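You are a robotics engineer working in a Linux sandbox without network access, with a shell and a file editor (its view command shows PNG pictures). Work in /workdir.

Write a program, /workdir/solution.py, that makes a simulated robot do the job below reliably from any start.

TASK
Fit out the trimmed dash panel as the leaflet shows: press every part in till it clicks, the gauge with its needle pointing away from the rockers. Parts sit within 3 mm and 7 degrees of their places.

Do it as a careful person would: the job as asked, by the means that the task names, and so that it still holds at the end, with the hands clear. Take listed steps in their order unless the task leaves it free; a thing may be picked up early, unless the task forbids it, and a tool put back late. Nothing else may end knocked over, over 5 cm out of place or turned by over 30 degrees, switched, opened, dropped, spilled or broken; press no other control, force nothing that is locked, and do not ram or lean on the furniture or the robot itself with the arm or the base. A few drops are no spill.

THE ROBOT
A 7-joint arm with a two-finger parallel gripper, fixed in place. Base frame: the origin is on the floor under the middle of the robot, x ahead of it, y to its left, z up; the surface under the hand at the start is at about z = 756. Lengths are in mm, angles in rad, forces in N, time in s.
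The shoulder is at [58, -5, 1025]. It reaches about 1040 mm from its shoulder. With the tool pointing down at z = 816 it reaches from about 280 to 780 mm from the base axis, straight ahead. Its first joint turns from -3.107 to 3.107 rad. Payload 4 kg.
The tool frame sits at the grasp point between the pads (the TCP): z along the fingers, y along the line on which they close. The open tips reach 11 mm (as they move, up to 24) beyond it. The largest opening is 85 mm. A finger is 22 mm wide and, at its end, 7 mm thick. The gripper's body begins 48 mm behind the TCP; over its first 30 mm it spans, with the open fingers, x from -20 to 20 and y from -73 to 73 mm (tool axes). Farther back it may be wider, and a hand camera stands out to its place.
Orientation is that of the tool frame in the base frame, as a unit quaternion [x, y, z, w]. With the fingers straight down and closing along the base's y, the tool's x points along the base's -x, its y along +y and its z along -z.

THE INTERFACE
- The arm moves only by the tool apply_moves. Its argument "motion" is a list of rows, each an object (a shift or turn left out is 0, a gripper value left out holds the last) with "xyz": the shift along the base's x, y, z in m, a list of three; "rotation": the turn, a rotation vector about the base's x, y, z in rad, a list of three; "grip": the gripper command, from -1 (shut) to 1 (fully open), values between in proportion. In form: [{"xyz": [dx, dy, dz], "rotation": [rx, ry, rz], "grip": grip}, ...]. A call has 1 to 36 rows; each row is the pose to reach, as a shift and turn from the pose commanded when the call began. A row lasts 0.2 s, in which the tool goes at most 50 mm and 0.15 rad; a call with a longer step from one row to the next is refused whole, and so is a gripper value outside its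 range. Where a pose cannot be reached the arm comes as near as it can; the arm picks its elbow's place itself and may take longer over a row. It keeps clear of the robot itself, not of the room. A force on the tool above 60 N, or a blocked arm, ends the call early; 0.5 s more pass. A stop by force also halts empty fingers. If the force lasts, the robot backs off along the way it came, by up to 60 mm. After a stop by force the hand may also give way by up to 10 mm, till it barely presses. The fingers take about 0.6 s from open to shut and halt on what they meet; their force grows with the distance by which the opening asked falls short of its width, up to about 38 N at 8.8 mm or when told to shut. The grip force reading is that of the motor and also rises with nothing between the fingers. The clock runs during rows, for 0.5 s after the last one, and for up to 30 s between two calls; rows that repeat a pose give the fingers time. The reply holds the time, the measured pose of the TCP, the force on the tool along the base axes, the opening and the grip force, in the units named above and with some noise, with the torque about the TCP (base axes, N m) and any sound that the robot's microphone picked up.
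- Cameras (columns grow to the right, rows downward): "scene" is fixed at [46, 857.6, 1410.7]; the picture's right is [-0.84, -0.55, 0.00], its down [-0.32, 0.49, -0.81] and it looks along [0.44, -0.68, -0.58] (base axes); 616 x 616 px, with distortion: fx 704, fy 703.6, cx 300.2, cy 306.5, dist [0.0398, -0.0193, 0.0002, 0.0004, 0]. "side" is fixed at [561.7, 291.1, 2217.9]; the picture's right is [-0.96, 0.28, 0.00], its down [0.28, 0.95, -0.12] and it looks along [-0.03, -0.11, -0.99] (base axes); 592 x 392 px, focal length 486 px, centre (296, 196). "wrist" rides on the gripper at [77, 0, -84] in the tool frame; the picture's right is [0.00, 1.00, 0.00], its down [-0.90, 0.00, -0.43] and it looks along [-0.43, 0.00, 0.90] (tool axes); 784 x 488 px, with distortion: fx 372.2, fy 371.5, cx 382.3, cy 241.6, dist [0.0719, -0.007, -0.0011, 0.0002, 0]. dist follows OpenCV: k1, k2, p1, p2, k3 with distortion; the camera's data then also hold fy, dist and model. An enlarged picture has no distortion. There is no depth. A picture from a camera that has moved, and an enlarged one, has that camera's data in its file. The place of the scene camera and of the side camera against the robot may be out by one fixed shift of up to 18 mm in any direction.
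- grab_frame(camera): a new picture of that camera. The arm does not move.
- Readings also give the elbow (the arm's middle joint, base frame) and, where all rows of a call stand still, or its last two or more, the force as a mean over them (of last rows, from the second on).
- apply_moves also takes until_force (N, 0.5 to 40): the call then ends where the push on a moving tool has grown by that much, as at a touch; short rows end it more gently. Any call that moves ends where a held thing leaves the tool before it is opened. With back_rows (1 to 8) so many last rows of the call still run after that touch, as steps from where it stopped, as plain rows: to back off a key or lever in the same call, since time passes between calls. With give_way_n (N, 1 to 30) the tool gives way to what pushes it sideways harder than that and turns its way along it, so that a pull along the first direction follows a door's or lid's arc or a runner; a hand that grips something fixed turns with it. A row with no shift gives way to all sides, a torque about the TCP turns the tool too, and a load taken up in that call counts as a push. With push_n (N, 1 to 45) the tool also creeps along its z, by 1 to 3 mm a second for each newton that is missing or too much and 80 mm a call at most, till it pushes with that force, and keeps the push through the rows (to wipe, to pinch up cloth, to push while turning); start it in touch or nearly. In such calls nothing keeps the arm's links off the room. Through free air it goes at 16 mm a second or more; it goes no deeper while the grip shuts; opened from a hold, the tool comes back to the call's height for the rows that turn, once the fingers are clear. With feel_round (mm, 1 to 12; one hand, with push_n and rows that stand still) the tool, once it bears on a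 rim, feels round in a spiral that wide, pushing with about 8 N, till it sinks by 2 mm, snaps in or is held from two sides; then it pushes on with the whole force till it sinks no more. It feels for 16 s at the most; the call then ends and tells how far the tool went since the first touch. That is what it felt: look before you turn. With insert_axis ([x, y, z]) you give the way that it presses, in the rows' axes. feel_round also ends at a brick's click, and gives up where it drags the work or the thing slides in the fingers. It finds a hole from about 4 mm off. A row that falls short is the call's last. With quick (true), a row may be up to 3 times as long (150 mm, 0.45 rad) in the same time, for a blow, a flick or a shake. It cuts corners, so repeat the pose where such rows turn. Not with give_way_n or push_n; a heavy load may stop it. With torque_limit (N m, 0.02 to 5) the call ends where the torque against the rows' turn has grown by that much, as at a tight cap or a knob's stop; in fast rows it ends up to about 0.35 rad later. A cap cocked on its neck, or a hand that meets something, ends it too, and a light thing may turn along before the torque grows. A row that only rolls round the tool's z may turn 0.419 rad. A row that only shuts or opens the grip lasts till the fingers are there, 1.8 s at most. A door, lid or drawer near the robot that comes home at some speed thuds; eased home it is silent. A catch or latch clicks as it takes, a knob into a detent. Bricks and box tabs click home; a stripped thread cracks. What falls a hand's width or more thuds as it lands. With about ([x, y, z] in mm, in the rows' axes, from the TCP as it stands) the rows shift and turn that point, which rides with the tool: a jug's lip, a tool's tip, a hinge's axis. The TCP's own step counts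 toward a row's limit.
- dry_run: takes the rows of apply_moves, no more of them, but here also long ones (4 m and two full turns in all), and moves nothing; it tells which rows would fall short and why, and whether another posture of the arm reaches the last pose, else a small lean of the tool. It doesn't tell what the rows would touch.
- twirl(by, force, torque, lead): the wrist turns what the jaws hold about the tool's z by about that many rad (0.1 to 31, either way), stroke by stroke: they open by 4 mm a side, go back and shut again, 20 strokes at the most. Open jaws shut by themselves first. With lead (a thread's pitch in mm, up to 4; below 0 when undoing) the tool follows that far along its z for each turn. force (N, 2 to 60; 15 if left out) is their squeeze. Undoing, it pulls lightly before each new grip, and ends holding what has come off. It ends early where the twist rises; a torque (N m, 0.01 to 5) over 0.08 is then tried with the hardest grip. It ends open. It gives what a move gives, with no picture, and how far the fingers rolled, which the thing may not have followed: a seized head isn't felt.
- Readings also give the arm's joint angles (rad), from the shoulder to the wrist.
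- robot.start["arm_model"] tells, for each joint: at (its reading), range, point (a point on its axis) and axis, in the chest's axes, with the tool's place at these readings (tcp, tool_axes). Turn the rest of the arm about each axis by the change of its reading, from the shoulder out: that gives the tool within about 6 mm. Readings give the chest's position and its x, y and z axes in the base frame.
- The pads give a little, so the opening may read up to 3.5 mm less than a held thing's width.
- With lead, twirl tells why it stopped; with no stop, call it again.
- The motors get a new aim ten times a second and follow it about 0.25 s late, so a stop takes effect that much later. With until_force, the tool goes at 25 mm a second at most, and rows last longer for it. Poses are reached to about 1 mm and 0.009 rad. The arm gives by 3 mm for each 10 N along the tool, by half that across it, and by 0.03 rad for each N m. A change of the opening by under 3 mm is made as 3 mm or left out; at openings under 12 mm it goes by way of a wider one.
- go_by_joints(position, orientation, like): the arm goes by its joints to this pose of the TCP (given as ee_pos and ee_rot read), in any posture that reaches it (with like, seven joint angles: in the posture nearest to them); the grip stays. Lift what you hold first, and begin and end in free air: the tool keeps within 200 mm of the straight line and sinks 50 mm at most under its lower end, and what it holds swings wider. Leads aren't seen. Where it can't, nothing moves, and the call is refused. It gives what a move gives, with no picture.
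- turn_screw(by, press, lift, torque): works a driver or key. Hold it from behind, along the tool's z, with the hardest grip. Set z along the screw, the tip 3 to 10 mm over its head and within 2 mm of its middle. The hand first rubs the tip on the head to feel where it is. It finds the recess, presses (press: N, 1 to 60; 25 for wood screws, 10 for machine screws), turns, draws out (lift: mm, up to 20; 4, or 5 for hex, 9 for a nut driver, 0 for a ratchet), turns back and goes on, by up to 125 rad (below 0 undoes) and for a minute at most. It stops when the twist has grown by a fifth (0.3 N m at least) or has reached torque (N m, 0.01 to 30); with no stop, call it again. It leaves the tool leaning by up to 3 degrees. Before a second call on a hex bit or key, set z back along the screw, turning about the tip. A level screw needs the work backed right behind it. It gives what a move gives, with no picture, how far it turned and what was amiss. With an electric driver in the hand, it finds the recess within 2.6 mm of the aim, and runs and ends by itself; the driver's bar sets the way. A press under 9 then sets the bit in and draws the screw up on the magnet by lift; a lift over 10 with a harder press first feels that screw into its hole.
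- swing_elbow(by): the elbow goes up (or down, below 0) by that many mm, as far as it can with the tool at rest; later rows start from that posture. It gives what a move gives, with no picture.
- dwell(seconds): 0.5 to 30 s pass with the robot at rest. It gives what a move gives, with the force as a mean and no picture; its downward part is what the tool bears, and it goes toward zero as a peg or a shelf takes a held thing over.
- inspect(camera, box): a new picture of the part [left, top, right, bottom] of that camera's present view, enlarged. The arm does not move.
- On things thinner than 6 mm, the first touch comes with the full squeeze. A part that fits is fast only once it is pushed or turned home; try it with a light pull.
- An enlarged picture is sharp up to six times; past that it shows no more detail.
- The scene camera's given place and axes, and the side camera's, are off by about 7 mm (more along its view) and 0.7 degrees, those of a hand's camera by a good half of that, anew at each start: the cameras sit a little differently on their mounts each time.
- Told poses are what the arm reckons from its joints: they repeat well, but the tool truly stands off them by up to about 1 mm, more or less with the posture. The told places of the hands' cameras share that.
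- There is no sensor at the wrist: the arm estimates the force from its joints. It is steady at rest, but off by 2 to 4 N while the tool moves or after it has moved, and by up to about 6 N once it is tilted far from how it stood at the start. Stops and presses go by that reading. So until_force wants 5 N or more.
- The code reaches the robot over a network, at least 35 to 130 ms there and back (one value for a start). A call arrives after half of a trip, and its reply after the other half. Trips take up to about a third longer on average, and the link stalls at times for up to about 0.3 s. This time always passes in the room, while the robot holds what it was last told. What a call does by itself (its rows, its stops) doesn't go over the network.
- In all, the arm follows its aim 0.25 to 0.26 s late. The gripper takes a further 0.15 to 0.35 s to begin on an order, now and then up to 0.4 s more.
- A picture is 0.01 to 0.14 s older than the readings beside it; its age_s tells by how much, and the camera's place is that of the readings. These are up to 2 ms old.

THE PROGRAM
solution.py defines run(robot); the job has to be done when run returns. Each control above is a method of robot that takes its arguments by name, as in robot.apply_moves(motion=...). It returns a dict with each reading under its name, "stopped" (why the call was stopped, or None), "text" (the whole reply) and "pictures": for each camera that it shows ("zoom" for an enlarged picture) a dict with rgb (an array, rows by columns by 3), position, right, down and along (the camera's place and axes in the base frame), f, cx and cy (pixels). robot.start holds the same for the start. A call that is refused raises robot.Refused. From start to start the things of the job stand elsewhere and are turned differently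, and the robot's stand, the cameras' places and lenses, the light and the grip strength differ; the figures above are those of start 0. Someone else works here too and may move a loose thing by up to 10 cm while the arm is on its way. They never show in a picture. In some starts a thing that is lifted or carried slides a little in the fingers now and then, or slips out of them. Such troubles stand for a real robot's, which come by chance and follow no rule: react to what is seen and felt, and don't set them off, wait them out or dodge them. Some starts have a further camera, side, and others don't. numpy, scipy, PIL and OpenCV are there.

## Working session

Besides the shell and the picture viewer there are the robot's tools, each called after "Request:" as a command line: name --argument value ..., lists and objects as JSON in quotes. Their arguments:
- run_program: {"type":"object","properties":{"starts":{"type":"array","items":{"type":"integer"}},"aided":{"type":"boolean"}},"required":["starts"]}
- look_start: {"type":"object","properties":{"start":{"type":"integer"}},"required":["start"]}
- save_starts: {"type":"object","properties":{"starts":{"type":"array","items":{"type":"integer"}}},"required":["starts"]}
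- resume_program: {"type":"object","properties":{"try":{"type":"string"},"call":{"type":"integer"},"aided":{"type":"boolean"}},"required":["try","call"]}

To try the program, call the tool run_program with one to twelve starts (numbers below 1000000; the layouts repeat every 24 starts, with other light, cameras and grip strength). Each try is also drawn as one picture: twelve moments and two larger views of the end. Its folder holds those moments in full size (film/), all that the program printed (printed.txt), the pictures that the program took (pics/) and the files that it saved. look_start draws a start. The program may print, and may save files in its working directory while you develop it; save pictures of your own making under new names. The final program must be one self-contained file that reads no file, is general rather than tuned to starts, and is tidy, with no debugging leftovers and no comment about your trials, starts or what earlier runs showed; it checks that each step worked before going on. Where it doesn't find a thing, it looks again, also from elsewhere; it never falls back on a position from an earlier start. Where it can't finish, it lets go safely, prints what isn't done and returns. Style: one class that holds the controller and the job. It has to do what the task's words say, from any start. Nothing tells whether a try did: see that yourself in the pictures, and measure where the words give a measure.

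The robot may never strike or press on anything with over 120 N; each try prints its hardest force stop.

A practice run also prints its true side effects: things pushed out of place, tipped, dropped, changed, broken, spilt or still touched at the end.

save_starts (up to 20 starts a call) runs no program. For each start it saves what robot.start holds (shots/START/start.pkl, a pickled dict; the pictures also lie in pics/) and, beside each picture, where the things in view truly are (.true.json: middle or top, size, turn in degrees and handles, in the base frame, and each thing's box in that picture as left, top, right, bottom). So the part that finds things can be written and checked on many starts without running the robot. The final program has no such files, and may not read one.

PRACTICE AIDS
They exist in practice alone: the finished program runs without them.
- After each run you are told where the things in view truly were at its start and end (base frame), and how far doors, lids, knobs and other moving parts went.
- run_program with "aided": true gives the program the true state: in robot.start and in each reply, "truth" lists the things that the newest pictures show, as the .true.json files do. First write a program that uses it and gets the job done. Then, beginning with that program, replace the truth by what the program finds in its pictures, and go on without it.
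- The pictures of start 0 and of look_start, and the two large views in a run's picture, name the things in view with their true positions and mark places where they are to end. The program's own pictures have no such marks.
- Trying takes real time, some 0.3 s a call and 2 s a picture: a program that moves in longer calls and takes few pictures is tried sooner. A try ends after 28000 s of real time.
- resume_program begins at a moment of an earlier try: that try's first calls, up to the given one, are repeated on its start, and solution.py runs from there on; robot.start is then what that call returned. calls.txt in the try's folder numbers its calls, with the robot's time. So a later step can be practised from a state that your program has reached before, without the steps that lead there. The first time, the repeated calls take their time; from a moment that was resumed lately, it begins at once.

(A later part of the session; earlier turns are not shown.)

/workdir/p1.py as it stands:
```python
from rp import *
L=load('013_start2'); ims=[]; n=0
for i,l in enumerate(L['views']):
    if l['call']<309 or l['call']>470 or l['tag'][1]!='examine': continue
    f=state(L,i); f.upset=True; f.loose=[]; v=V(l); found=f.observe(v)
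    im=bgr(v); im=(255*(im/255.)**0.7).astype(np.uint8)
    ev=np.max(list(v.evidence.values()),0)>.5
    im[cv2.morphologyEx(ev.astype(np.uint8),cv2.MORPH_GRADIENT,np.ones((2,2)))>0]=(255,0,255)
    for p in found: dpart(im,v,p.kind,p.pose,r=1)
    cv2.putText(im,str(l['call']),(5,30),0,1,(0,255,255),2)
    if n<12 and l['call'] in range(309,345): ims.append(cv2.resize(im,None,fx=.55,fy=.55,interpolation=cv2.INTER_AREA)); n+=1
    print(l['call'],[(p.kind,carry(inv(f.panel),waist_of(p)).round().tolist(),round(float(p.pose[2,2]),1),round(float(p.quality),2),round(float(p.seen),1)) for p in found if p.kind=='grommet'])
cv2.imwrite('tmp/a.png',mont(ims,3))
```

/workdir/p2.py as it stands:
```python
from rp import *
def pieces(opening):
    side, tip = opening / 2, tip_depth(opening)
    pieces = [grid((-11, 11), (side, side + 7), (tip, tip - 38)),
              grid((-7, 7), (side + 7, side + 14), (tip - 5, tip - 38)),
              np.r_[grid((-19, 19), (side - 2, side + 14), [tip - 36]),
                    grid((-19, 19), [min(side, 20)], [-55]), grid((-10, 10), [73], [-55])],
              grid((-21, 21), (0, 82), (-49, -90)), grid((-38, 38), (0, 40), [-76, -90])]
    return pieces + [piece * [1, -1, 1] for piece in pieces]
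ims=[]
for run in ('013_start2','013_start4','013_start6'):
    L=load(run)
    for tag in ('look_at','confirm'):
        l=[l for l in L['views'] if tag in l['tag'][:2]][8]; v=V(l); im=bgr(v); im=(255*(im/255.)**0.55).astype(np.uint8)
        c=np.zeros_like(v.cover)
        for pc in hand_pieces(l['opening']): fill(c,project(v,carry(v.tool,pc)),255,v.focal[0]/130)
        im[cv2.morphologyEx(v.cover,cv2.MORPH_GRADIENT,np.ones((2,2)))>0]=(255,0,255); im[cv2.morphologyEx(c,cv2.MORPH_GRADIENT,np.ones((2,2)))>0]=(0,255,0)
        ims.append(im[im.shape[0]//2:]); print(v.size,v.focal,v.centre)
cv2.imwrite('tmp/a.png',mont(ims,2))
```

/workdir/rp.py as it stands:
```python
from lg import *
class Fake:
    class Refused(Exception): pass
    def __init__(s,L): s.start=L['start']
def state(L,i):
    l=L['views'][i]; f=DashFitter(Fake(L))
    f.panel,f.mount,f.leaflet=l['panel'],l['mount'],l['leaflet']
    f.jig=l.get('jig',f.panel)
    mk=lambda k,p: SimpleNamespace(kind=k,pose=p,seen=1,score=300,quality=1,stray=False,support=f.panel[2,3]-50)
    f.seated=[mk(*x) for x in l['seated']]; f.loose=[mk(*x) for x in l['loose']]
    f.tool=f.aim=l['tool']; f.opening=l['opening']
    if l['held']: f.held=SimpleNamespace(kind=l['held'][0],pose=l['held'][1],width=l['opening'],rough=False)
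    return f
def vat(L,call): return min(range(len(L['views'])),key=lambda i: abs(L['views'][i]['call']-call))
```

View /workdir/tmp/a.png

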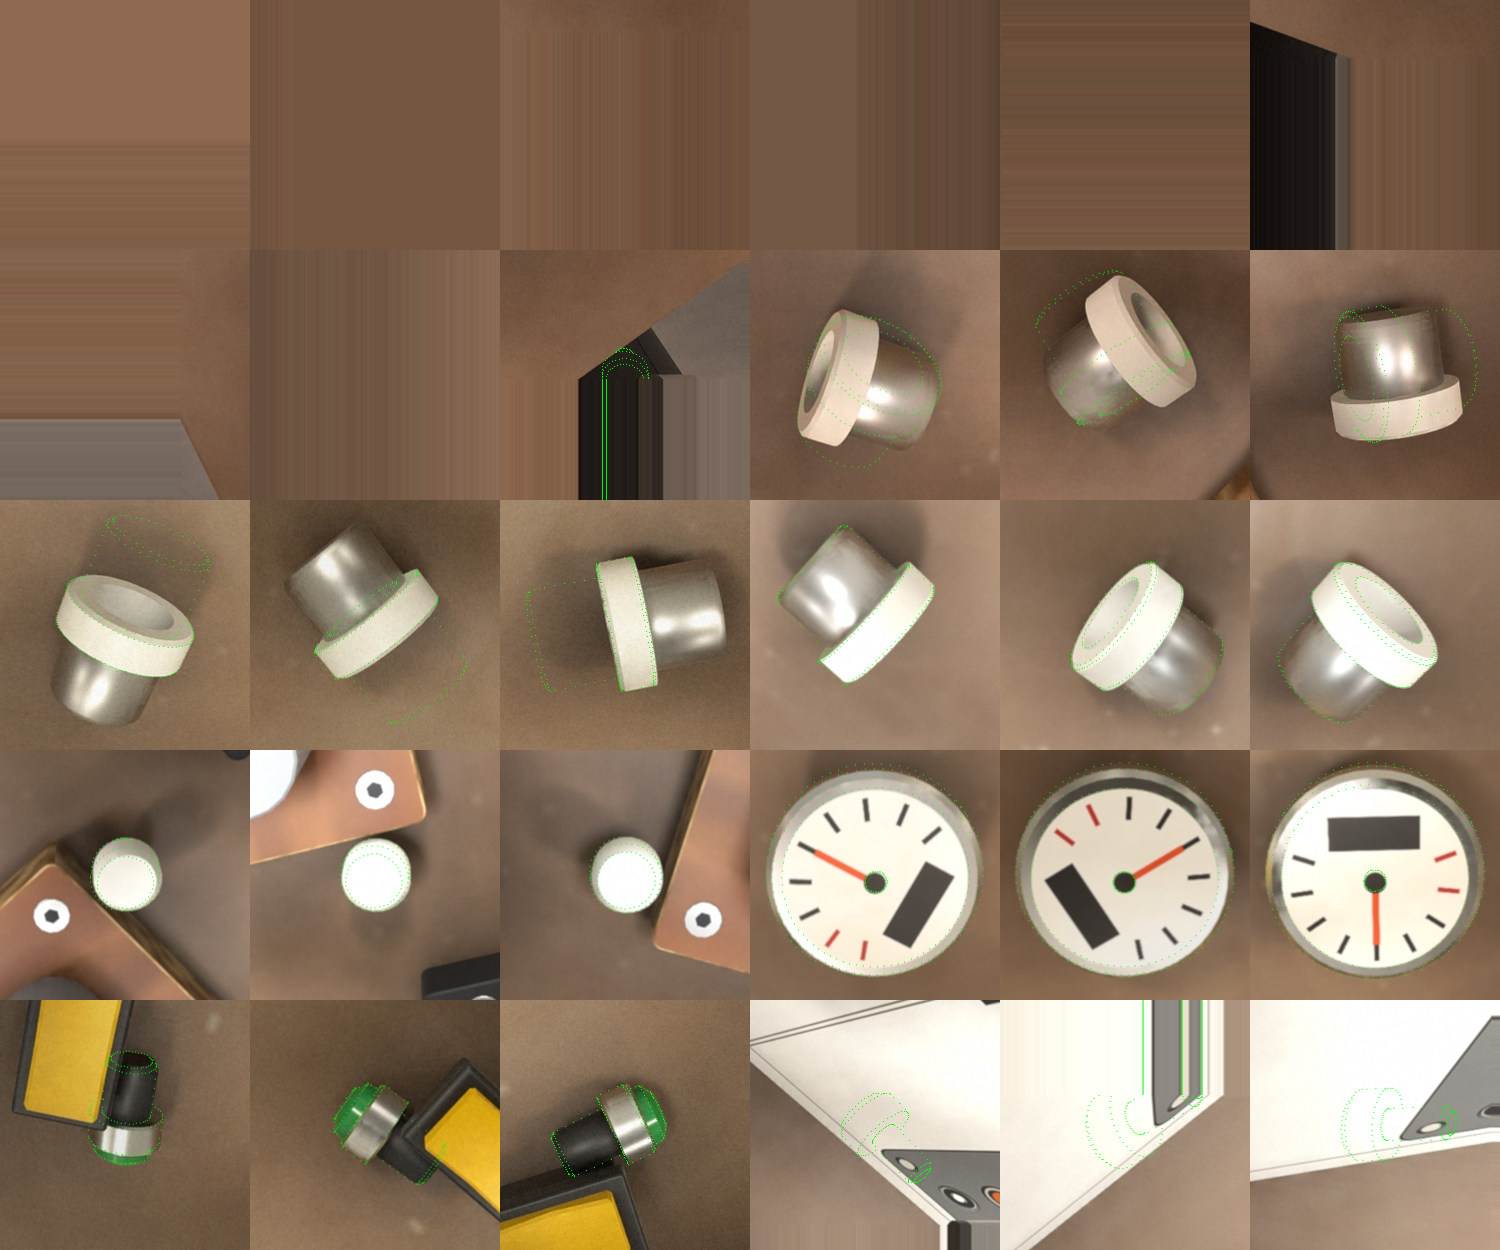

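```bash
cd /workdir && wc -l src/*.py && cat build.py && cat src/p1.py
```

```text
   23 src/dev.py
  363 src/p1.py
  279 src/p2.py
  352 src/p3.py
  241 src/p5.py
  526 src/p6.py
    7 src/x1.py
   57 src/x2.py
   15 src/x3.py
 1863 total
import sys,glob
parts=sorted(glob.glob('/workdir/src/p[0-9].py'))
src=''.join(open(p).read() for p in parts)
open('/workdir/core.py','w').write(src)
extra=''.join('\n\n'+open(f'/workdir/src/{n}.py').read() for n in sys.argv[1:])
open('/workdir/solution.py','w').write(src+extra)
"""Fit out the dash panel: find each part, carry it to its hole and press it in till it clicks.

Lengths are in mm, angles in rad, forces in N. A pose is a 4 x 4 matrix. The panel's frame lies in
the middle of its face, x along the rows of holes and y from the rockers toward the vents. A part's
frame lies in the foot of its stem, z toward its head, y along a rocker or the gauge's needle.
"""
import re
from types import SimpleNamespace

import cv2
import numpy as np
from numpy.linalg import inv, norm
from scipy.ndimage import maximum_filter1d
from scipy.optimize import least_squares
from scipy.spatial.transform import Rotation

# ---------------------------------------------------------------- the kit

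COLOURS = {'red': -57, 'yellow': -19, 'green': 19, 'blue': 57}

# The leaflet's steps in their order: the part and its place on the panel.
STEPS = [('vent', -98, 40), ('vent', 98, 40), ('gauge', 0, 45),
         *[(f'{colour} lens', x, -8) for colour, x in COLOURS.items()],
         *[(f'{colour} rocker', x, -58) for colour, x in COLOURS.items()],
         ('horn', -108, -18), ('port', 108, -18), ('grommet', -105, -63), ('grommet', 105, -63),
         *[('clip', x, y) for y in (78, -78) for x in (-143, 143)]]

# Each part's section from foot to top: radius (or half sizes), height, and the paint up to there.
SECTIONS = {
    'vent': [(23, 0, 'black'), (24, 1, 'black'), (24, 18, 'black'), (29, 18, 'black'),
             (29, 26, 'black'), (27.1, 28, 'black'), (21.5, 28, 'black'), (20.1, 27.2, 'black'),
             (18.5, 27.2, 'grey'), (15.1, 27.2, 'black'), (13.5, 27.2, 'grey'), (10.1, 27.2, 'black'),
             (8.5, 27.2, 'grey'), (3.3, 27.2, 'black'), (0, 27.2, 'grey')],
    'gauge': [(20, 0, 'black'), (21, 1, 'black'), (21, 23, 'black'), (26.1, 23, 'chrome'),
              (26.1, 29.2, 'chrome'), (24.7, 30.8, 'chrome'), (22.3, 31.2, 'chrome'), (2.6, 31.2, 'white'),
              (0, 31.2, 'black')],
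    'horn': [(10, 0, 'black'), (11, 1, 'black'), (11, 17, 'black'), (15, 17, 'chrome'),
             (15, 23, 'chrome'), (14, 24, 'chrome'), (10.5, 24, 'chrome'), (10.5, 27.7, 'orange'),
             (9, 29, 'orange'), (0, 29, 'orange')],
    'port': [(11.5, 0, 'chrome'), (12.5, 1, 'chrome'), (12.5, 18, 'chrome'), (16, 18, 'white'),
             (16, 26, 'white'), (15, 26.6, 'white'), (10.4, 27, 'white'), (0, 27, 'chrome')],
    'grommet': [(9, 0, 'black'), (10, 1, 'black'), (10, 10, 'black'), (14, 10, 'black'),
                (14, 16, 'black'), (12, 18, 'black'), (5, 18, 'black'), (0, 18, 'chrome')],
    'clip': [(2.5, 0, 'white'), (3.5, 1, 'white'), (3.5, 14, 'white'), (8, 14, 'white'),
             (8, 20.3, 'white'), (6.5, 22, 'white'), (0, 22, 'white')],
    **{f'{colour} lens': [(5, 0, 'black'), (6, 1, 'black'), (6, 14, 'black'), (9, 14, 'chrome'),
                          (9, 20.7, 'chrome'), (8.3, 21.5, 'chrome'), (7.4, 21.5, 'chrome'),
                          (7.1, 24.3, colour), (4.5, 26.1, colour), (0, 26.8, colour)]
       for colour in COLOURS},
    **{f'{colour} rocker': [((8, 14.5), 0, 'black'), ((9, 15.5), 1, 'black'), ((9, 15.5), 18, 'black'),
                            ((11, 18), 18, 'black'), ((11, 18), 23.5, 'black'), ((10.7, 17.5), 24, 'black'),
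                            ((8, 14), 24, 'black'), ((8, 14), 29.4, colour), ((7, 14), 30, colour),
                            (0, 30, colour)]
       for colour in COLOURS}}
STEM, HEAD = 3, 5       # the rings of a shape at which the stem and the head's wall end
ROCKER_SAG = 2.0        # of the middle of its cap
HOLE_PLAY = 0.3
SHEET = 2.7

# How each paint looks against the table (see tones_of): its range of brightness, the ends of its
# line of tints, and how far a tint strays from the line.
PAINTS = {'table': [(-1.0, 0.3, (0.03, -0.03), (-0.06, 0.06), 0.045), (0.1, 0.4, (0, 0), (-0.1, 0.11), 0.04)],
          'jig': [(-4, 0.5, (0.05, 0), (0.18, -0.1), 0.07)],
          'black': [(-4, -0.1, (-0.15, 0.15), (-0.21, 0.22), 0.05), (-4, -0.75, (-0.2, 0.2), (0.1, -0.1), 0.3)],
          'grey': [(-0.25, 0.62, (-0.14, 0.13), (-0.21, 0.23), 0.045)],
          'white': [(0.45, 3, (-0.13, 0.11), (-0.21, 0.21), 0.05), (0, 0.5, (-0.1, 0.08), (-0.17, 0.16), 0.04)],
          'red': [(-4, 3, (0.25, 0.18), (1.3, 0.03), 0.1)],
          'orange': [(-4, 3, (0.3, -0.33), (0.52, -0.85), 0.1), (0.5, 3, (-0.03, 0.02), (0.2, -0.25), 0.05)],
          'yellow': [(-4, 3, (-0.1, -0.35), (0.05, -1.6), 0.1)],
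          'green': [(-4, 3, (-0.47, 0), (-1.2, -0.43), 0.11)],
          'blue': [(-4, 3, (-0.4, 0.45), (-0.9, 1.1), 0.11)],
          'chrome': []}
MIRRORED = ('white', 'black', 'table')     # what chrome may show
PANEL_TONE = (0.52, -0.19, 0.2)
EDGE_TOLERANCE = 0.0021     # of a fit, as an angle seen from the camera
EDGE_STEP = 0.55            # between the samples across an edge, in tolerances

# The bench about the middle of the jig: middle, half sizes, top and the paints that the thing shows.
TABLE_DEPTH = 50
TABLE = (0, 135, 645, 346, -TABLE_DEPTH)
STRIPS = [(311, -115, 90.5, 18, -34, ('table', 'black', 'grey', 'white')),
          (-311, -115, 90.5, 15.5, -34, ('table', 'black', 'grey', 'white'))]
JIG_PAINTS = ('table', 'jig', 'orange', 'yellow', 'black', 'grey', 'white')
FIXTURES = [*STRIPS, (0, 0, 178, 113, -38, JIG_PAINTS), (0, 0, 96, 110, -24, JIG_PAINTS),
            (0, 0, 175, 50, -24, JIG_PAINTS), (0, 0, 160, 95, 0, JIG_PAINTS)]
LEAFLET_WIDTH, LEAFLET_DEPTH, LEAFLET_HEIGHT = 421, 150, 258
USUAL_PANEL_HEIGHT = 790
SURVEY = [(330, -70), (330, 170), (0, 10), (-330, 170), (-330, -70)]
FAR_SURVEY = [(-480, 20), (-400, 320), (0, 160), (400, 320), (480, 20), (0, -150)]

# ---------------------------------------------------------------- the robot

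UPPER_ARM, FOREARM, WRIST_TO_TCP = 420.8, 314.3, 309.5
CAMERA_PLACE = np.array([76.9, 0, -84.7])
CAMERA_PITCH = 0.445
FULL_OPENING = 85.0
PUSH_STIFFNESS = 1.6    # N for each mm by which the tool is sent past a stop
UP = np.array([0.0, 0.0, 1.0])


# ---------------------------------------------------------------- poses

def pose(axes=np.eye(3), position=(0, 0, 0)):
    """The pose, or the array of poses, with these axes at this position."""
    axes, position = np.asarray(axes), np.asarray(position)
    result = np.zeros(np.broadcast_shapes(axes.shape[:-2], position.shape[:-1]) + (4, 4))
    result[..., :3, :3], result[..., :3, 3], result[..., 3, 3] = axes, position, 1
    return result


def turn(vector):
    return Rotation.from_rotvec(vector).as_matrix()


def turn_between(first, second):
    """The rotation vector, in base axes, that takes the first pose's axes to the second's."""
    return Rotation.from_matrix(second[..., :3, :3] @ first[:3, :3].T).as_rotvec()


def level(position, yaw=0.0):
    return pose(turn(np.multiply.outer(yaw, UP)), position)


def shifted(frame, shift):
    return pose(frame[..., :3, :3], frame[..., :3, 3] + shift)


def carry(frame, points):
    """Points given in a frame, seen from outside it."""
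    return np.asarray(points) @ np.swapaxes(frame[..., :3, :3], -1, -2) + (
        frame[..., None, :3, 3] if frame.ndim > 2 else frame[:3, 3])


def wrap(angle, period=2 * np.pi):
    return (angle + period / 2) % period - period / 2


def yaw_of(frame):
    return np.arctan2(frame[..., 1, 0], frame[..., 0, 0])


def unit(vectors):
    return vectors / np.maximum(norm(vectors, axis=-1, keepdims=True), 1e-9)


def grid(*ranges):
    """All combinations of the values given, one to a row."""
    return np.stack(np.meshgrid(*ranges, indexing='ij'), -1).reshape(-1, len(ranges)).astype(float)


# ---------------------------------------------------------------- arm and hand

def tool_axes(heading, lean):
    """Tool axes with the camera's side toward heading; lean swings the fingers toward that side."""
    heading, lean = np.broadcast_arrays(heading, lean)
    ahead = np.stack([np.cos(heading), np.sin(heading), 0 * heading], -1)
    cos, sin = np.cos(lean)[..., None], np.sin(lean)[..., None]
    return np.stack([cos * ahead + sin * UP, np.cross(ahead, UP), sin * ahead - cos * UP], -1)


def tool_angles(tool):
    """Heading and lean of a tool pose."""
    lean = np.arctan2(tool[..., 2, 0], -tool[..., 2, 2])
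    ahead = np.cos(lean)[..., None] * tool[..., :3, 0] + np.sin(lean)[..., None] * tool[..., :3, 2]
    return np.arctan2(ahead[..., 1], ahead[..., 0]), lean


def arm_joints(tools, shoulder, slack=0.0):
    """Elbow-up joint angles for an array of tool poses, and whether each is comfortably in reach."""
    wrist = tools[:, :3, 3] - WRIST_TO_TCP * tools[:, :3, 2] - shoulder
    bend = (norm(wrist, axis=1) ** 2 - UPPER_ARM ** 2 - FOREARM ** 2) / (2 * UPPER_ARM * FOREARM)
    elbow = np.arccos(np.clip(bend, -1, 1))
    base = np.arctan2(wrist[:, 1], wrist[:, 0])
    lift = (np.arctan2(norm(wrist[:, :2], axis=1), wrist[:, 2])
            - np.arctan2(FOREARM * np.sin(elbow), UPPER_ARM + FOREARM * np.cos(elbow)))
    forearm = Rotation.from_euler('ZY', np.c_[base, lift + elbow]).as_matrix()
    hand = np.swapaxes(forearm, 1, 2) @ tools[:, :3, :3] * [-1, -1, 1]
    twist = -np.arctan2(hand[:, 1, 2], hand[:, 0, 2])
    pitch = np.arccos(np.clip(hand[:, 2, 2], -1, 1))
    roll = -np.arctan2(hand[:, 2, 1], -hand[:, 2, 0])
    joints = np.c_[base, lift, 0 * base, elbow, twist, pitch, roll]
    lowest = np.array([-2.8, 0.22, -1, 0.35, -1.9, 0.27, -2.8]) - slack
    highest = np.array([2.8, 2.0, 1, 2.38, 1.9, 1.9, 2.8]) + slack
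    return joints, ((joints > lowest) & (joints < highest)).all(1)


def tip_depth(opening):
    """How far the fingertips reach beyond the TCP: they swing on an arc."""
    return np.sqrt(57.49 ** 2 - (opening / 2 - 5.65) ** 2) - 33


def hand_pieces(opening):
    """Corners of the convex pieces of the fingers and the palm, in the tool's frame."""
    side, tip = opening / 2, tip_depth(opening)
    pieces = [grid((-11, 11), (side, side + 7), (tip, tip - 38)),
              grid((-7, 7), (side + 7, side + 14), (tip - 5, tip - 38)),
              np.r_[grid((-19, 19), (side - 2, side + 14), [tip - 36]),
                    grid((-19, 19), [min(side, 20)], [-55]),
                    grid((-12, 12), [side + 42], (tip - 48, -65))],
              grid((-38, 38), (0, 60), (-66, -90))]
    return pieces + [piece * [1, -1, 1] for piece in pieces]


def pad_points(opening):
    """Points on the ends of both pads, in the tool's frame."""
    side, depths = opening / 2, tip_depth(opening) - np.array([0, 8, 18])
    return grid(np.linspace(-11, 11, 5), (-side - 7, -side, side, side + 7), depths)


def hand_points(opening):
    """Points on the outside of the hand, in the tool's frame."""
    side, tip = opening / 2, tip_depth(opening)
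    outer_link = np.linspace((side + 33, tip - 42), (64 + 0.25 * side, -60 - 0.55 * side), 5)
    half = np.vstack([
        grid((-7, 0, 7), [side + 14], tip - np.array([5, 14, 24])),
        grid((-19, 0, 19), side + np.array([0, 11, 22]), [tip - 36]),
        *(grid((-11, 11), [y], [z]) for y, z in outer_link),
        grid((-20, 0, 20), np.linspace(0, side + 28, 5), [-48]),
        grid((64, 77, 90, 103), (0, 14), (-78, -110)),
        grid((45, 65, 85), (26, 39, 52), (-125, -160)),
        grid((-59, -47, -35), (0, 17), (-80, -125))])
    angle, depth = grid(np.arange(8) * np.pi / 4, (-85, -125, -170, -220, -280, -350)).T
    wrist = np.c_[46 * np.cos(angle), 46 * np.sin(angle), depth]
    return np.r_[pad_points(opening), half, half * [1, -1, 1], wrist]


# ---------------------------------------------------------------- obstacles

def block(frame, x, y, half_x, half_y, top, rounding=0.0, slope=0.0):
    """An obstacle solid from the floor up to its top, given in a level frame; it may rise along y."""
    return [*carry(frame, (x, y, top)), yaw_of(frame), half_x, half_y, rounding, slope]


def block_distances(points, blocks):
    """How far each point lies beside each block, and how far above it."""
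    x, y, top, yaw, half_x, half_y, rounding, slope = np.asarray(blocks, np.float32).T
    points = np.asarray(points, np.float32)[..., None]
    dx, dy = points[..., 0, :] - x, points[..., 1, :] - y
    along, across = dx * np.cos(yaw) + dy * np.sin(yaw), dy * np.cos(yaw) - dx * np.sin(yaw)
    dx, dy = abs(along) - half_x, abs(across) - half_y
    beside = np.hypot(np.maximum(dx, 0), np.maximum(dy, 0)) + np.minimum(np.maximum(dx, dy), 0)
    return beside - rounding, (points[..., 2, :] - top - slope * across) / np.hypot(1, slope)


def ray_hits(eye, rays, obstacle, floor, margin):
    """Whether rays from an eye meet a block, a margin larger, above the floor."""
    x, y, top, yaw, half_x, half_y, _, slope = obstacle
    frame = level((x, y, top), yaw)
    normals = np.array([(1, 0, 0), (-1, 0, 0), (0, 1, 0), (0, -1, 0), (0, -slope, 1), (0, 0, -1)])
    limits = np.array([half_x, half_x, half_y, half_y, 0, top - floor - margin]) + margin
    enter, leave = np.zeros(rays.shape[:-1], np.float32), np.full(rays.shape[:-1], 1e9, np.float32)
    for normal, room in zip(normals @ frame[:3, :3].T, limits - normals @ carry(inv(frame), eye)):
        rate = rays @ normal.astype(np.float32) + 1e-9
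        enter = np.where(rate < 0, np.maximum(enter, room / rate), enter)
        leave = np.where(rate > 0, np.minimum(leave, room / rate), leave)
    return enter < leave


def bench_blocks(jig):
    """The table first, then the things fixed on it."""
    return [block(jig, 0, 0, 2000, 2000, -TABLE_DEPTH)] + [block(jig, *row[:5]) for row in FIXTURES]


def leaflet_blocks(foot, half_width):
    """The leaflet on its stand, from a frame in the middle of its bottom edge."""
    half_depth, slope = LEAFLET_DEPTH / 2, LEAFLET_HEIGHT / LEAFLET_DEPTH
    return [block(foot, 0, half_depth, half_width, half_depth, LEAFLET_HEIGHT / 2, slope=slope),
            block(foot, 0, 3 * half_depth, half_width, half_depth, LEAFLET_HEIGHT / 2, slope=-slope)]


def clearance(tools, points, blocks):
    """The least distance from the points, carried by each tool pose, to any block."""
    return np.maximum(*block_distances(carry(tools, points), blocks)).min(axis=(-1, -2))


# ---------------------------------------------------------------- shapes

def outline(halves, square):
    """Corners of a level section with these half sizes."""
    if square:
        return np.array([(1, 0), (1, 1), (0, 1), (-1, 1), (-1, 0), (-1, -1), (0, -1), (1, -1)]) * halves
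    angles = np.arange(40) * np.pi / 20
    return np.c_[np.cos(angles), np.sin(angles)] * halves


def sample_lines(starts, ends, spacing):
    """Points along straight lines: their line's number, the points, the length each stands for."""
    lengths = norm(ends - starts, axis=1)
    counts = np.ceil(lengths / spacing).astype(int)
    line = np.repeat(np.arange(len(counts)), counts)
    share = np.concatenate([(np.arange(count) + 0.5) / count for count in counts if count])
    return line, starts[line] + share[:, None] * (ends - starts)[line], lengths[line] / counts[line]


def make_shape(kind):
    """A part's mesh of rings, and points along all its edges with the faces on either side."""
    section, square = [(0, 0, None)] + SECTIONS[kind], 'rocker' in kind
    halves = np.array([np.broadcast_to(row[0], 2) for row in section], float)
    heights = np.array([row[1] for row in section], float)
    paints = np.array([row[2] for row in section[1:]])
    rings = np.array([np.insert(outline(half, square), 2, z, axis=1) for half, z in zip(halves, heights)])
    if square:
        rings[-3:, :, 2] -= ROCKER_SAG * (rings[-3:, :, 1] == 0)
    following = np.roll(rings, -1, axis=1)
    normals = unit(np.cross(following[1:] - rings[:-1], rings[1:] - following[:-1]))
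    faces = np.arange(normals[..., 0].size).reshape(normals.shape[:2])
    starts = np.r_[rings[1:-1], rings[:-1]].reshape(-1, 3)
    ends = np.r_[following[1:-1], rings[1:]].reshape(-1, 3)
    sides = np.c_[np.r_[faces[:-1], faces].ravel(), np.r_[faces[1:], np.roll(faces, 1, 1)].ravel()]
    line, points, lengths = sample_lines(starts, ends, 2.5)
    sides = sides[line]
    return SimpleNamespace(
        kind=kind, square=square, halves=halves, heights=heights, paints=paints, rings=rings,
        corners=rings.reshape(-1, 3), stem_length=heights[STEM], height=heights.max(),
        waist=np.array([0, 0, (heights[STEM] + heights[HEAD]) / 2]),
        points=points, tangents=unit(ends - starts)[line], lengths=lengths,
        normals=normals.reshape(-1, 3)[sides], sides=paints[sides // faces.shape[1]])


SHAPES = {kind: make_shape(kind) for kind in SECTIONS}


def inside(shape, points):
    """Whether points, given in a part's frame, lie within the part."""
    x, y, z = np.moveaxis(points, -1, 0)
    heights = np.minimum(shape.heights, shape.heights[-1] - ROCKER_SAG * shape.square)
    half_x, half_y = (np.interp(z, heights, half, left=0, right=0) - 0.1 for half in shape.halves.T)
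    return (abs(x) < half_x) & (abs(y) < half_y) if shape.square else np.hypot(x, y) < half_x


def waist_of(part):
    """The middle of a part's head."""
    return carry(part.pose, SHAPES[part.kind].waist)


def squeezed(held):
    """A held part's pose in the tool's frame once the pads have squared it and brought it to the middle."""
    closing = held.pose[1, :3] * [1, 1, 0]
    if SHAPES[held.kind].square:
        closing = closing * (abs(closing) == abs(closing).max())
    axes = turn(np.cross(held.pose[:3, :3] @ unit(closing), (0, 1, 0)) * (not held.rough)) @ held.pose[:3, :3]
    return pose(axes, waist_of(held) * [1, 0, 1] - axes @ SHAPES[held.kind].waist)


def overlap(first, second):
    """Whether two parts would stand in each other's place."""
    widths = SHAPES[first.kind].halves[HEAD, 0] + SHAPES[second.kind].halves[HEAD, 0]
    return norm((waist_of(first) - waist_of(second))[:2]) < 0.75 * widths


def part_block(part):
    """The obstacle that a part makes."""
    shape = SHAPES[part.kind]
    corners = carry(part.pose, shape.corners)
    if abs(part.pose[2, 2]) > 0.95 and not shape.square:
        middle = waist_of(part)
        return block(level(middle), 0, 0, 0, 0, corners[:, 2].max() - middle[2], shape.halves[HEAD, 0])
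    axis = part.pose[:3, 0 if abs(part.pose[2, 2]) > 0.95 else 2]
    frame = level(part.pose[:3, 3], np.arctan2(axis[1], axis[0]))
    corners = carry(inv(frame), corners)
    low, high = corners.min(0), corners.max(0)
    return block(frame, *(low + high)[:2] / 2, *(high - low)[:2] / 2, high[2])
```

```bash
cd /workdir && cat src/p2.py
```

```text
# ---------------------------------------------------------------- pictures

def make_view(picture, camera=None):
    """A picture with its camera's model; the pose is the one told unless another is given."""
    if camera is None:
        axes = np.column_stack([picture['right'], picture['down'], picture['along']])
        camera = pose(Rotation.from_matrix(axes).as_matrix(), picture['position'])
    return SimpleNamespace(
        camera=camera, rgb=picture['rgb'].astype(np.float32),
        size=np.array(picture['rgb'].shape[1::-1]), cover=np.zeros(picture['rgb'].shape[:2], np.uint8),
        focal=np.array([picture['f'], picture.get('fy', picture['f'])]),
        centre=np.array([picture['cx'], picture['cy']]), lens=picture.get('dist', np.zeros(5)))


def distort(view, flat):
    k1, k2, p1, p2, k3 = view.lens
    x, y = flat[..., 0], flat[..., 1]
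    square = np.minimum(x * x + y * y, 3.0)
    gain = 1 + square * (k1 + square * (k2 + square * k3))
    return np.stack([x * gain + 2 * p1 * x * y + p2 * (square + 2 * x * x),
                     y * gain + p1 * (square + 2 * y * y) + 2 * p2 * x * y], -1)


def project(view, points):
    """The pixels at which points are seen."""
    local = carry(inv(view.camera), points)
    flat = local[..., :2] / np.maximum(local[..., 2:], 1.0)
    return distort(view, flat) * view.focal + view.centre


def rays_of(view, pixels):
    flat = wanted = (np.asarray(pixels) - view.centre) / view.focal
    for _ in range(6):
        flat = flat + 0.9 * (wanted - distort(view, flat))
    return np.insert(flat, 2, 1, axis=-1) @ view.camera[:3, :3].T


def at_height(view, rays, height):
    """The points at which rays from the camera come down to this height."""
    return view.camera[:3, 3] + rays * (height - view.camera[2, 3]) / np.minimum(rays[..., 2:], -0.05)


def scale_at(view, point):
    """Pixels to a mm at a point."""
    return view.focal[0] / max(carry(inv(view.camera), point)[2], 1.0)


def sample(image, pixels, outside=0.0):
    """An image's values at a two-dimensional array of pixels."""
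    return cv2.remap(image, pixels.astype(np.float32), None, cv2.INTER_LINEAR,
                     borderMode=cv2.BORDER_CONSTANT, borderValue=[outside] * 4)


def in_sight(view, points):
    """Whether points lie within the picture and are not covered."""
    ahead = carry(inv(view.camera), points)[:, 2] > 5
    return ahead & (sample(view.cover, project(view, points)[None], outside=255)[0] == 0)


def between_pads(view, points):
    """Whether points on a held part lie clear of the pads, which it sinks into a little."""
    return abs(carry(inv(view.tool), points)[:, 1]) < view.opening / 2 - 1


def fill(image, pixels, value, margin=0):
    """Paint the convex hull of some pixels, widened by a margin."""
    hull = cv2.convexHull(np.round(np.clip(pixels.reshape(-1, 2), -4e3, 4e3) * 8).astype(np.int32))
    cv2.fillConvexPoly(image, hull, value, shift=3)
    if margin:
        cv2.polylines(image, [hull], True, value, 2 * int(np.ceil(margin)), shift=3)


def fill_solid(image, view, corners, value, margin):
    """Paint where a convex solid, a margin larger, lies in a view, unless it is behind the camera."""
    corners = corners.reshape(-1, 3)
    if carry(inv(view.camera), corners)[:, 2].min() > 5:
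        fill(image, project(view, corners), value, margin * scale_at(view, corners.mean(0)))


def cover_part(view, shape, frame):
    """Mark what a part hides."""
    for rings in np.split(carry(frame, shape.rings), [STEM + 1]):
        fill_solid(view.cover, view, rings, 255, 1)


def plan_points(frame, half_x, half_y, step):
    """A raster of points in a frame's level plane, with rows along its x."""
    y, x = np.mgrid[-(half_y // step):half_y // step + 1, -(half_x // step):half_x // step + 1] * step
    return carry(frame, np.dstack([x, y, 0 * x]))


def best_match(image, points, templates):
    """Score, point and key of the best match of any of the templates in a plan view."""
    matches = []
    for key, template in templates:
        scores = cv2.filter2D(image, -1, template.astype(np.float32), borderType=cv2.BORDER_REPLICATE)
        matches.append((scores.max(), points.reshape(-1, 3)[scores.argmax()], key))
    return max(matches, key=lambda match: match[0])


# ---------------------------------------------------------------- fitting edges

def part_edges(shape, eye):
    """The edges of a part that show from an eye in its frame: points, tangents and weights."""
    sight = eye - shape.points
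    facing = np.einsum('nsk,nk->ns', shape.normals, sight) > 0
    crease = np.einsum('nk,nk->n', shape.normals[:, 0], shape.normals[:, 1]) < 0.9
    border = shape.sides[:, 0] != shape.sides[:, 1]
    rim = facing[:, 0] != facing[:, 1]
    shown = np.flatnonzero(rim | facing.all(1) & (crease | border))
    rays = shape.points[shown, None] + unit(sight[shown, None]) * np.arange(1, 40, 1.5)[:, None]
    shown = shown[~inside(shape, rays).any(1)]
    weights = shape.lengths * np.where(rim | border, 1.0, 0.5)
    return shape.points[shown], shape.tangents[shown], weights[shown]


def hole_corners(step):
    kind, *place = step
    corners = outline(SHAPES[kind].halves[STEM] + HOLE_PLAY, SHAPES[kind].square) + place
    return np.insert(corners, 2, 0, axis=1)


def hole_edges(steps, eye):
    """The edges of the holes for these steps that show from an eye in the panel's frame."""
    edges = []
    for corners in map(hole_corners, steps):
        ends = np.roll(corners, -1, axis=0)
        line, points, lengths = sample_lines(corners, ends, 3.0)
        tangents = unit(ends - corners)[line]
        far = np.sum(np.cross(UP, tangents) * (eye - points), axis=1) > 0
        edges += [(points, tangents, lengths * np.where(far, 0.3, 1)),
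                  (points[far] - SHEET * UP, tangents[far], lengths[far])]
    return [np.concatenate(column) for column in zip(*edges)]


def edge_normals(view, frame, edges, freedoms, pivot, shows):
    """For the edges that show in a view: pixels, normals, weights and how each freedom moves them.

    A normal is as long as the tolerance of the fit, which is also the unit of the movement.
    """
    points, tangents, weights = edges(carry(inv(frame), view.camera[:3, 3]))
    points, tangents = carry(frame, points), tangents @ frame[:3, :3].T
    seen = shows(view, points)
    points, tangents, weights = points[seen], tangents[seen], weights[seen]
    if len(points) < 12:
        return None
    pixels, tolerance = project(view, points), EDGE_TOLERANCE * view.focal[0]
    normals = unit(project(view, points + 0.1 * tangents) - pixels)[:, ::-1] * [-1, 1]
    moves = freedoms[:, None, :3] + np.cross(freedoms[:, None, 3:], points - carry(frame, pivot))
    slopes = 100 * ((project(view, points + moves / 100) - pixels) * normals).sum(2).T
    return SimpleNamespace(view=view, pixels=pixels, normals=normals * tolerance, weights=weights,
                           slopes=slopes / tolerance)


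def edge_ridges(edges, count):
    """How marked an edge is at count steps either way along the normals; only the ridges are kept."""
    normals = edges.normals[:, None]
    lines = edges.pixels[:, None] + EDGE_STEP * np.arange(-count - 2, count + 3)[:, None] * normals
    aside = normals[..., ::-1] * [-1, 1] * max(1 / norm(normals[0]), 1.5 * EDGE_STEP)
    rgb = sum(sample(edges.view.rgb, lines + k * aside, np.nan) for k in (-1, 0, 1)) / 3
    change = np.nan_to_num(norm(rgb[:, 4:] + rgb[:, 3:-1] - rgb[:, 1:-3] - rgb[:, :-4], axis=2))
    faint = 0.2 * np.nan_to_num(rgb[:, 2:-2].mean(2)) + 3
    return (change == maximum_filter1d(change, 5, axis=1)) * change ** 2 / (change ** 2 + faint ** 2)


def search_edges(offsets, ridges, weights, slopes, settled):
    """The change within the freedoms that lays the most edges on ridges: a narrowing random search."""
    random = np.random.default_rng(0)
    rows = np.arange(len(ridges))
    tries = random.normal(0, 1.2, (3000, slopes.shape[1])) - settled
    tries[0] = 0
    for width, spread in ((2.5, 0.25), (1.5, 0.08), (1.0, 0)):
        bell = np.exp(-0.5 * ((offsets[:, None] - offsets) / width) ** 2)
        near = np.minimum(ridges @ bell, maximum_filter1d(ridges, 1 + 2 * int(1.5 * width / EDGE_STEP), axis=1))
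        index = np.round((tries @ slopes.T - offsets[0]) / EDGE_STEP).astype(int)
        scores = near[rows, index.clip(0, len(offsets) - 1)] @ weights
        best = tries[np.argsort(0.006 * ((tries + settled) ** 2).sum(1) - scores)[:80]]
        tries = np.r_[best, np.repeat(best, 20, 0) + random.normal(0, spread, (1600, best.shape[1]))]
    return best[0]


def fit_edges(views, frame, edges, freedoms, pivot=(0, 0, 0), shows=in_sight):
    """Move a model till its edges lie on the pictures'; returns its pose and the share that does.

    edges(eye) gives the model's edges. Each freedom is a shift and a turn about the pivot, in base
    axes and as large as is likely.
    """
    start, freedoms = frame, np.array(freedoms, float)
    middle = carry(frame, pivot)
    settled, share = np.zeros(len(freedoms)), 0.0
    for stage in range(4):
        shown = list(filter(None, (edge_normals(view, frame, edges, freedoms, pivot, shows) for view in views)))
        if not shown:
            return start, 0.0
        weights = np.concatenate([some.weights for some in shown])
        weights, slopes = weights / weights.sum(), np.concatenate([some.slopes for some in shown])
        count = int((5 + (3, 1, 0, 0)[stage] * norm(slopes, axis=1).max()) / EDGE_STEP)
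        offsets = EDGE_STEP * np.arange(-count, count + 1)
        ridges = np.concatenate([edge_ridges(some, count) for some in shown])
        change = search_edges(offsets, ridges, weights, slopes, settled) if stage < 2 else 0 * settled
        for _ in range(8):
            pull = ridges * np.exp(-0.5 * (offsets - (slopes @ change)[:, None]) ** 2)
            found = pull @ offsets / (pull.sum(1) + 1e-9)
            trust = 25 * weights * np.minimum(pull.sum(1), 1)
            change = np.linalg.solve(slopes.T * trust @ slopes + np.eye(len(change)),
                                     slopes.T @ (trust * found) - settled)
        settled, share = settled + change, weights @ np.minimum(pull.sum(1), 1)
        move = settled @ freedoms
        frame = pose(turn(move[3:]), middle + move[:3]) @ shifted(start, -middle)
    return frame, share


def fit_part(views, shape, frame, freedoms, shows=in_sight):
    return fit_edges(views, frame, lambda eye: part_edges(shape, eye), freedoms, shape.waist, shows)


def fit_holes(view, panel, steps, freedoms):
    return fit_edges([view], panel, lambda eye: hole_edges(steps, eye), freedoms)


def shift_along(axis, size):
    return np.r_[np.multiply(axis, size), 0, 0, 0]


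def turn_about(axis, size):
    return np.r_[0, 0, 0, np.multiply(axis, size)]


def all_freedoms(shift, spin):
    return [shift_along(axis, shift) for axis in np.eye(3)] + [turn_about(axis, spin) for axis in np.eye(3)]


# ---------------------------------------------------------------- finding the panel

def panel_template(yaw, step):
    """A plan view of the panel: a pale face with dark holes and a dark surround."""
    points = plan_points(level((0, 0, 0), -yaw), 200, 200, step)
    x, y = abs(points[..., 0]), abs(points[..., 1])
    face, holes = (x < 160) & (y < 95), np.zeros(x.shape, bool)
    for kind, *place in STEPS:
        holes |= inside(SHAPES[kind], points - (*place, -5))
    surround = (x < 172) & (y < 107) & ~face
    return sum(weight * region / region.sum()
               for weight, region in ((1, face & ~holes), (-0.7, holes), (-0.3, surround)))


def match_panel(view, middle, reach, yaws, step):
    """Score and pose of the best match of the panel within reach of a point."""
    points = plan_points(level(middle), reach + 200, reach + 200, step)
    pixels = project(view, points)
    image, seen = np.log(sample(view.rgb[..., 2], pixels) + 12), sample(view.cover, pixels, 255) == 0
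    if not seen.any():
        return 0.0, level(middle)
    image[~seen] = image[seen].mean()
    score, point, yaw = best_match(image, points, ((yaw, panel_template(yaw, step)) for yaw in yaws))
    return score, level(point, yaw)


def solve_mount(sightings, panel, mount, height=None):
    """The panel's pose and the camera's pose on the hand that agree with all sightings of the panel."""
    holes = np.array([(x, y, 0) for _, x, y in STEPS])

    def poses(values):
        return (level(panel[:3, 3] + values[:3], yaw_of(panel) + values[3] / 100),
                mount @ pose(turn(values[7:] / 300), values[4:7]))

    def errors(values):
        true_panel, true_mount = poses(values)
        terms = [values[4:] / 5, [] if height is None else [10 * (true_panel[2, 3] - height)]]
        for view, seen_panel in sightings:
            seen = holes[in_sight(view, carry(seen_panel, holes))]
            measured = carry(inv(view.camera) @ seen_panel, seen)
            expected = carry(inv(view.tool @ true_mount) @ true_panel, seen)
            terms.append((expected * measured[:, 2:] / expected[:, 2:] - measured).ravel())
        return np.concatenate(terms)

    return poses(least_squares(errors, np.zeros(10)).x)
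```

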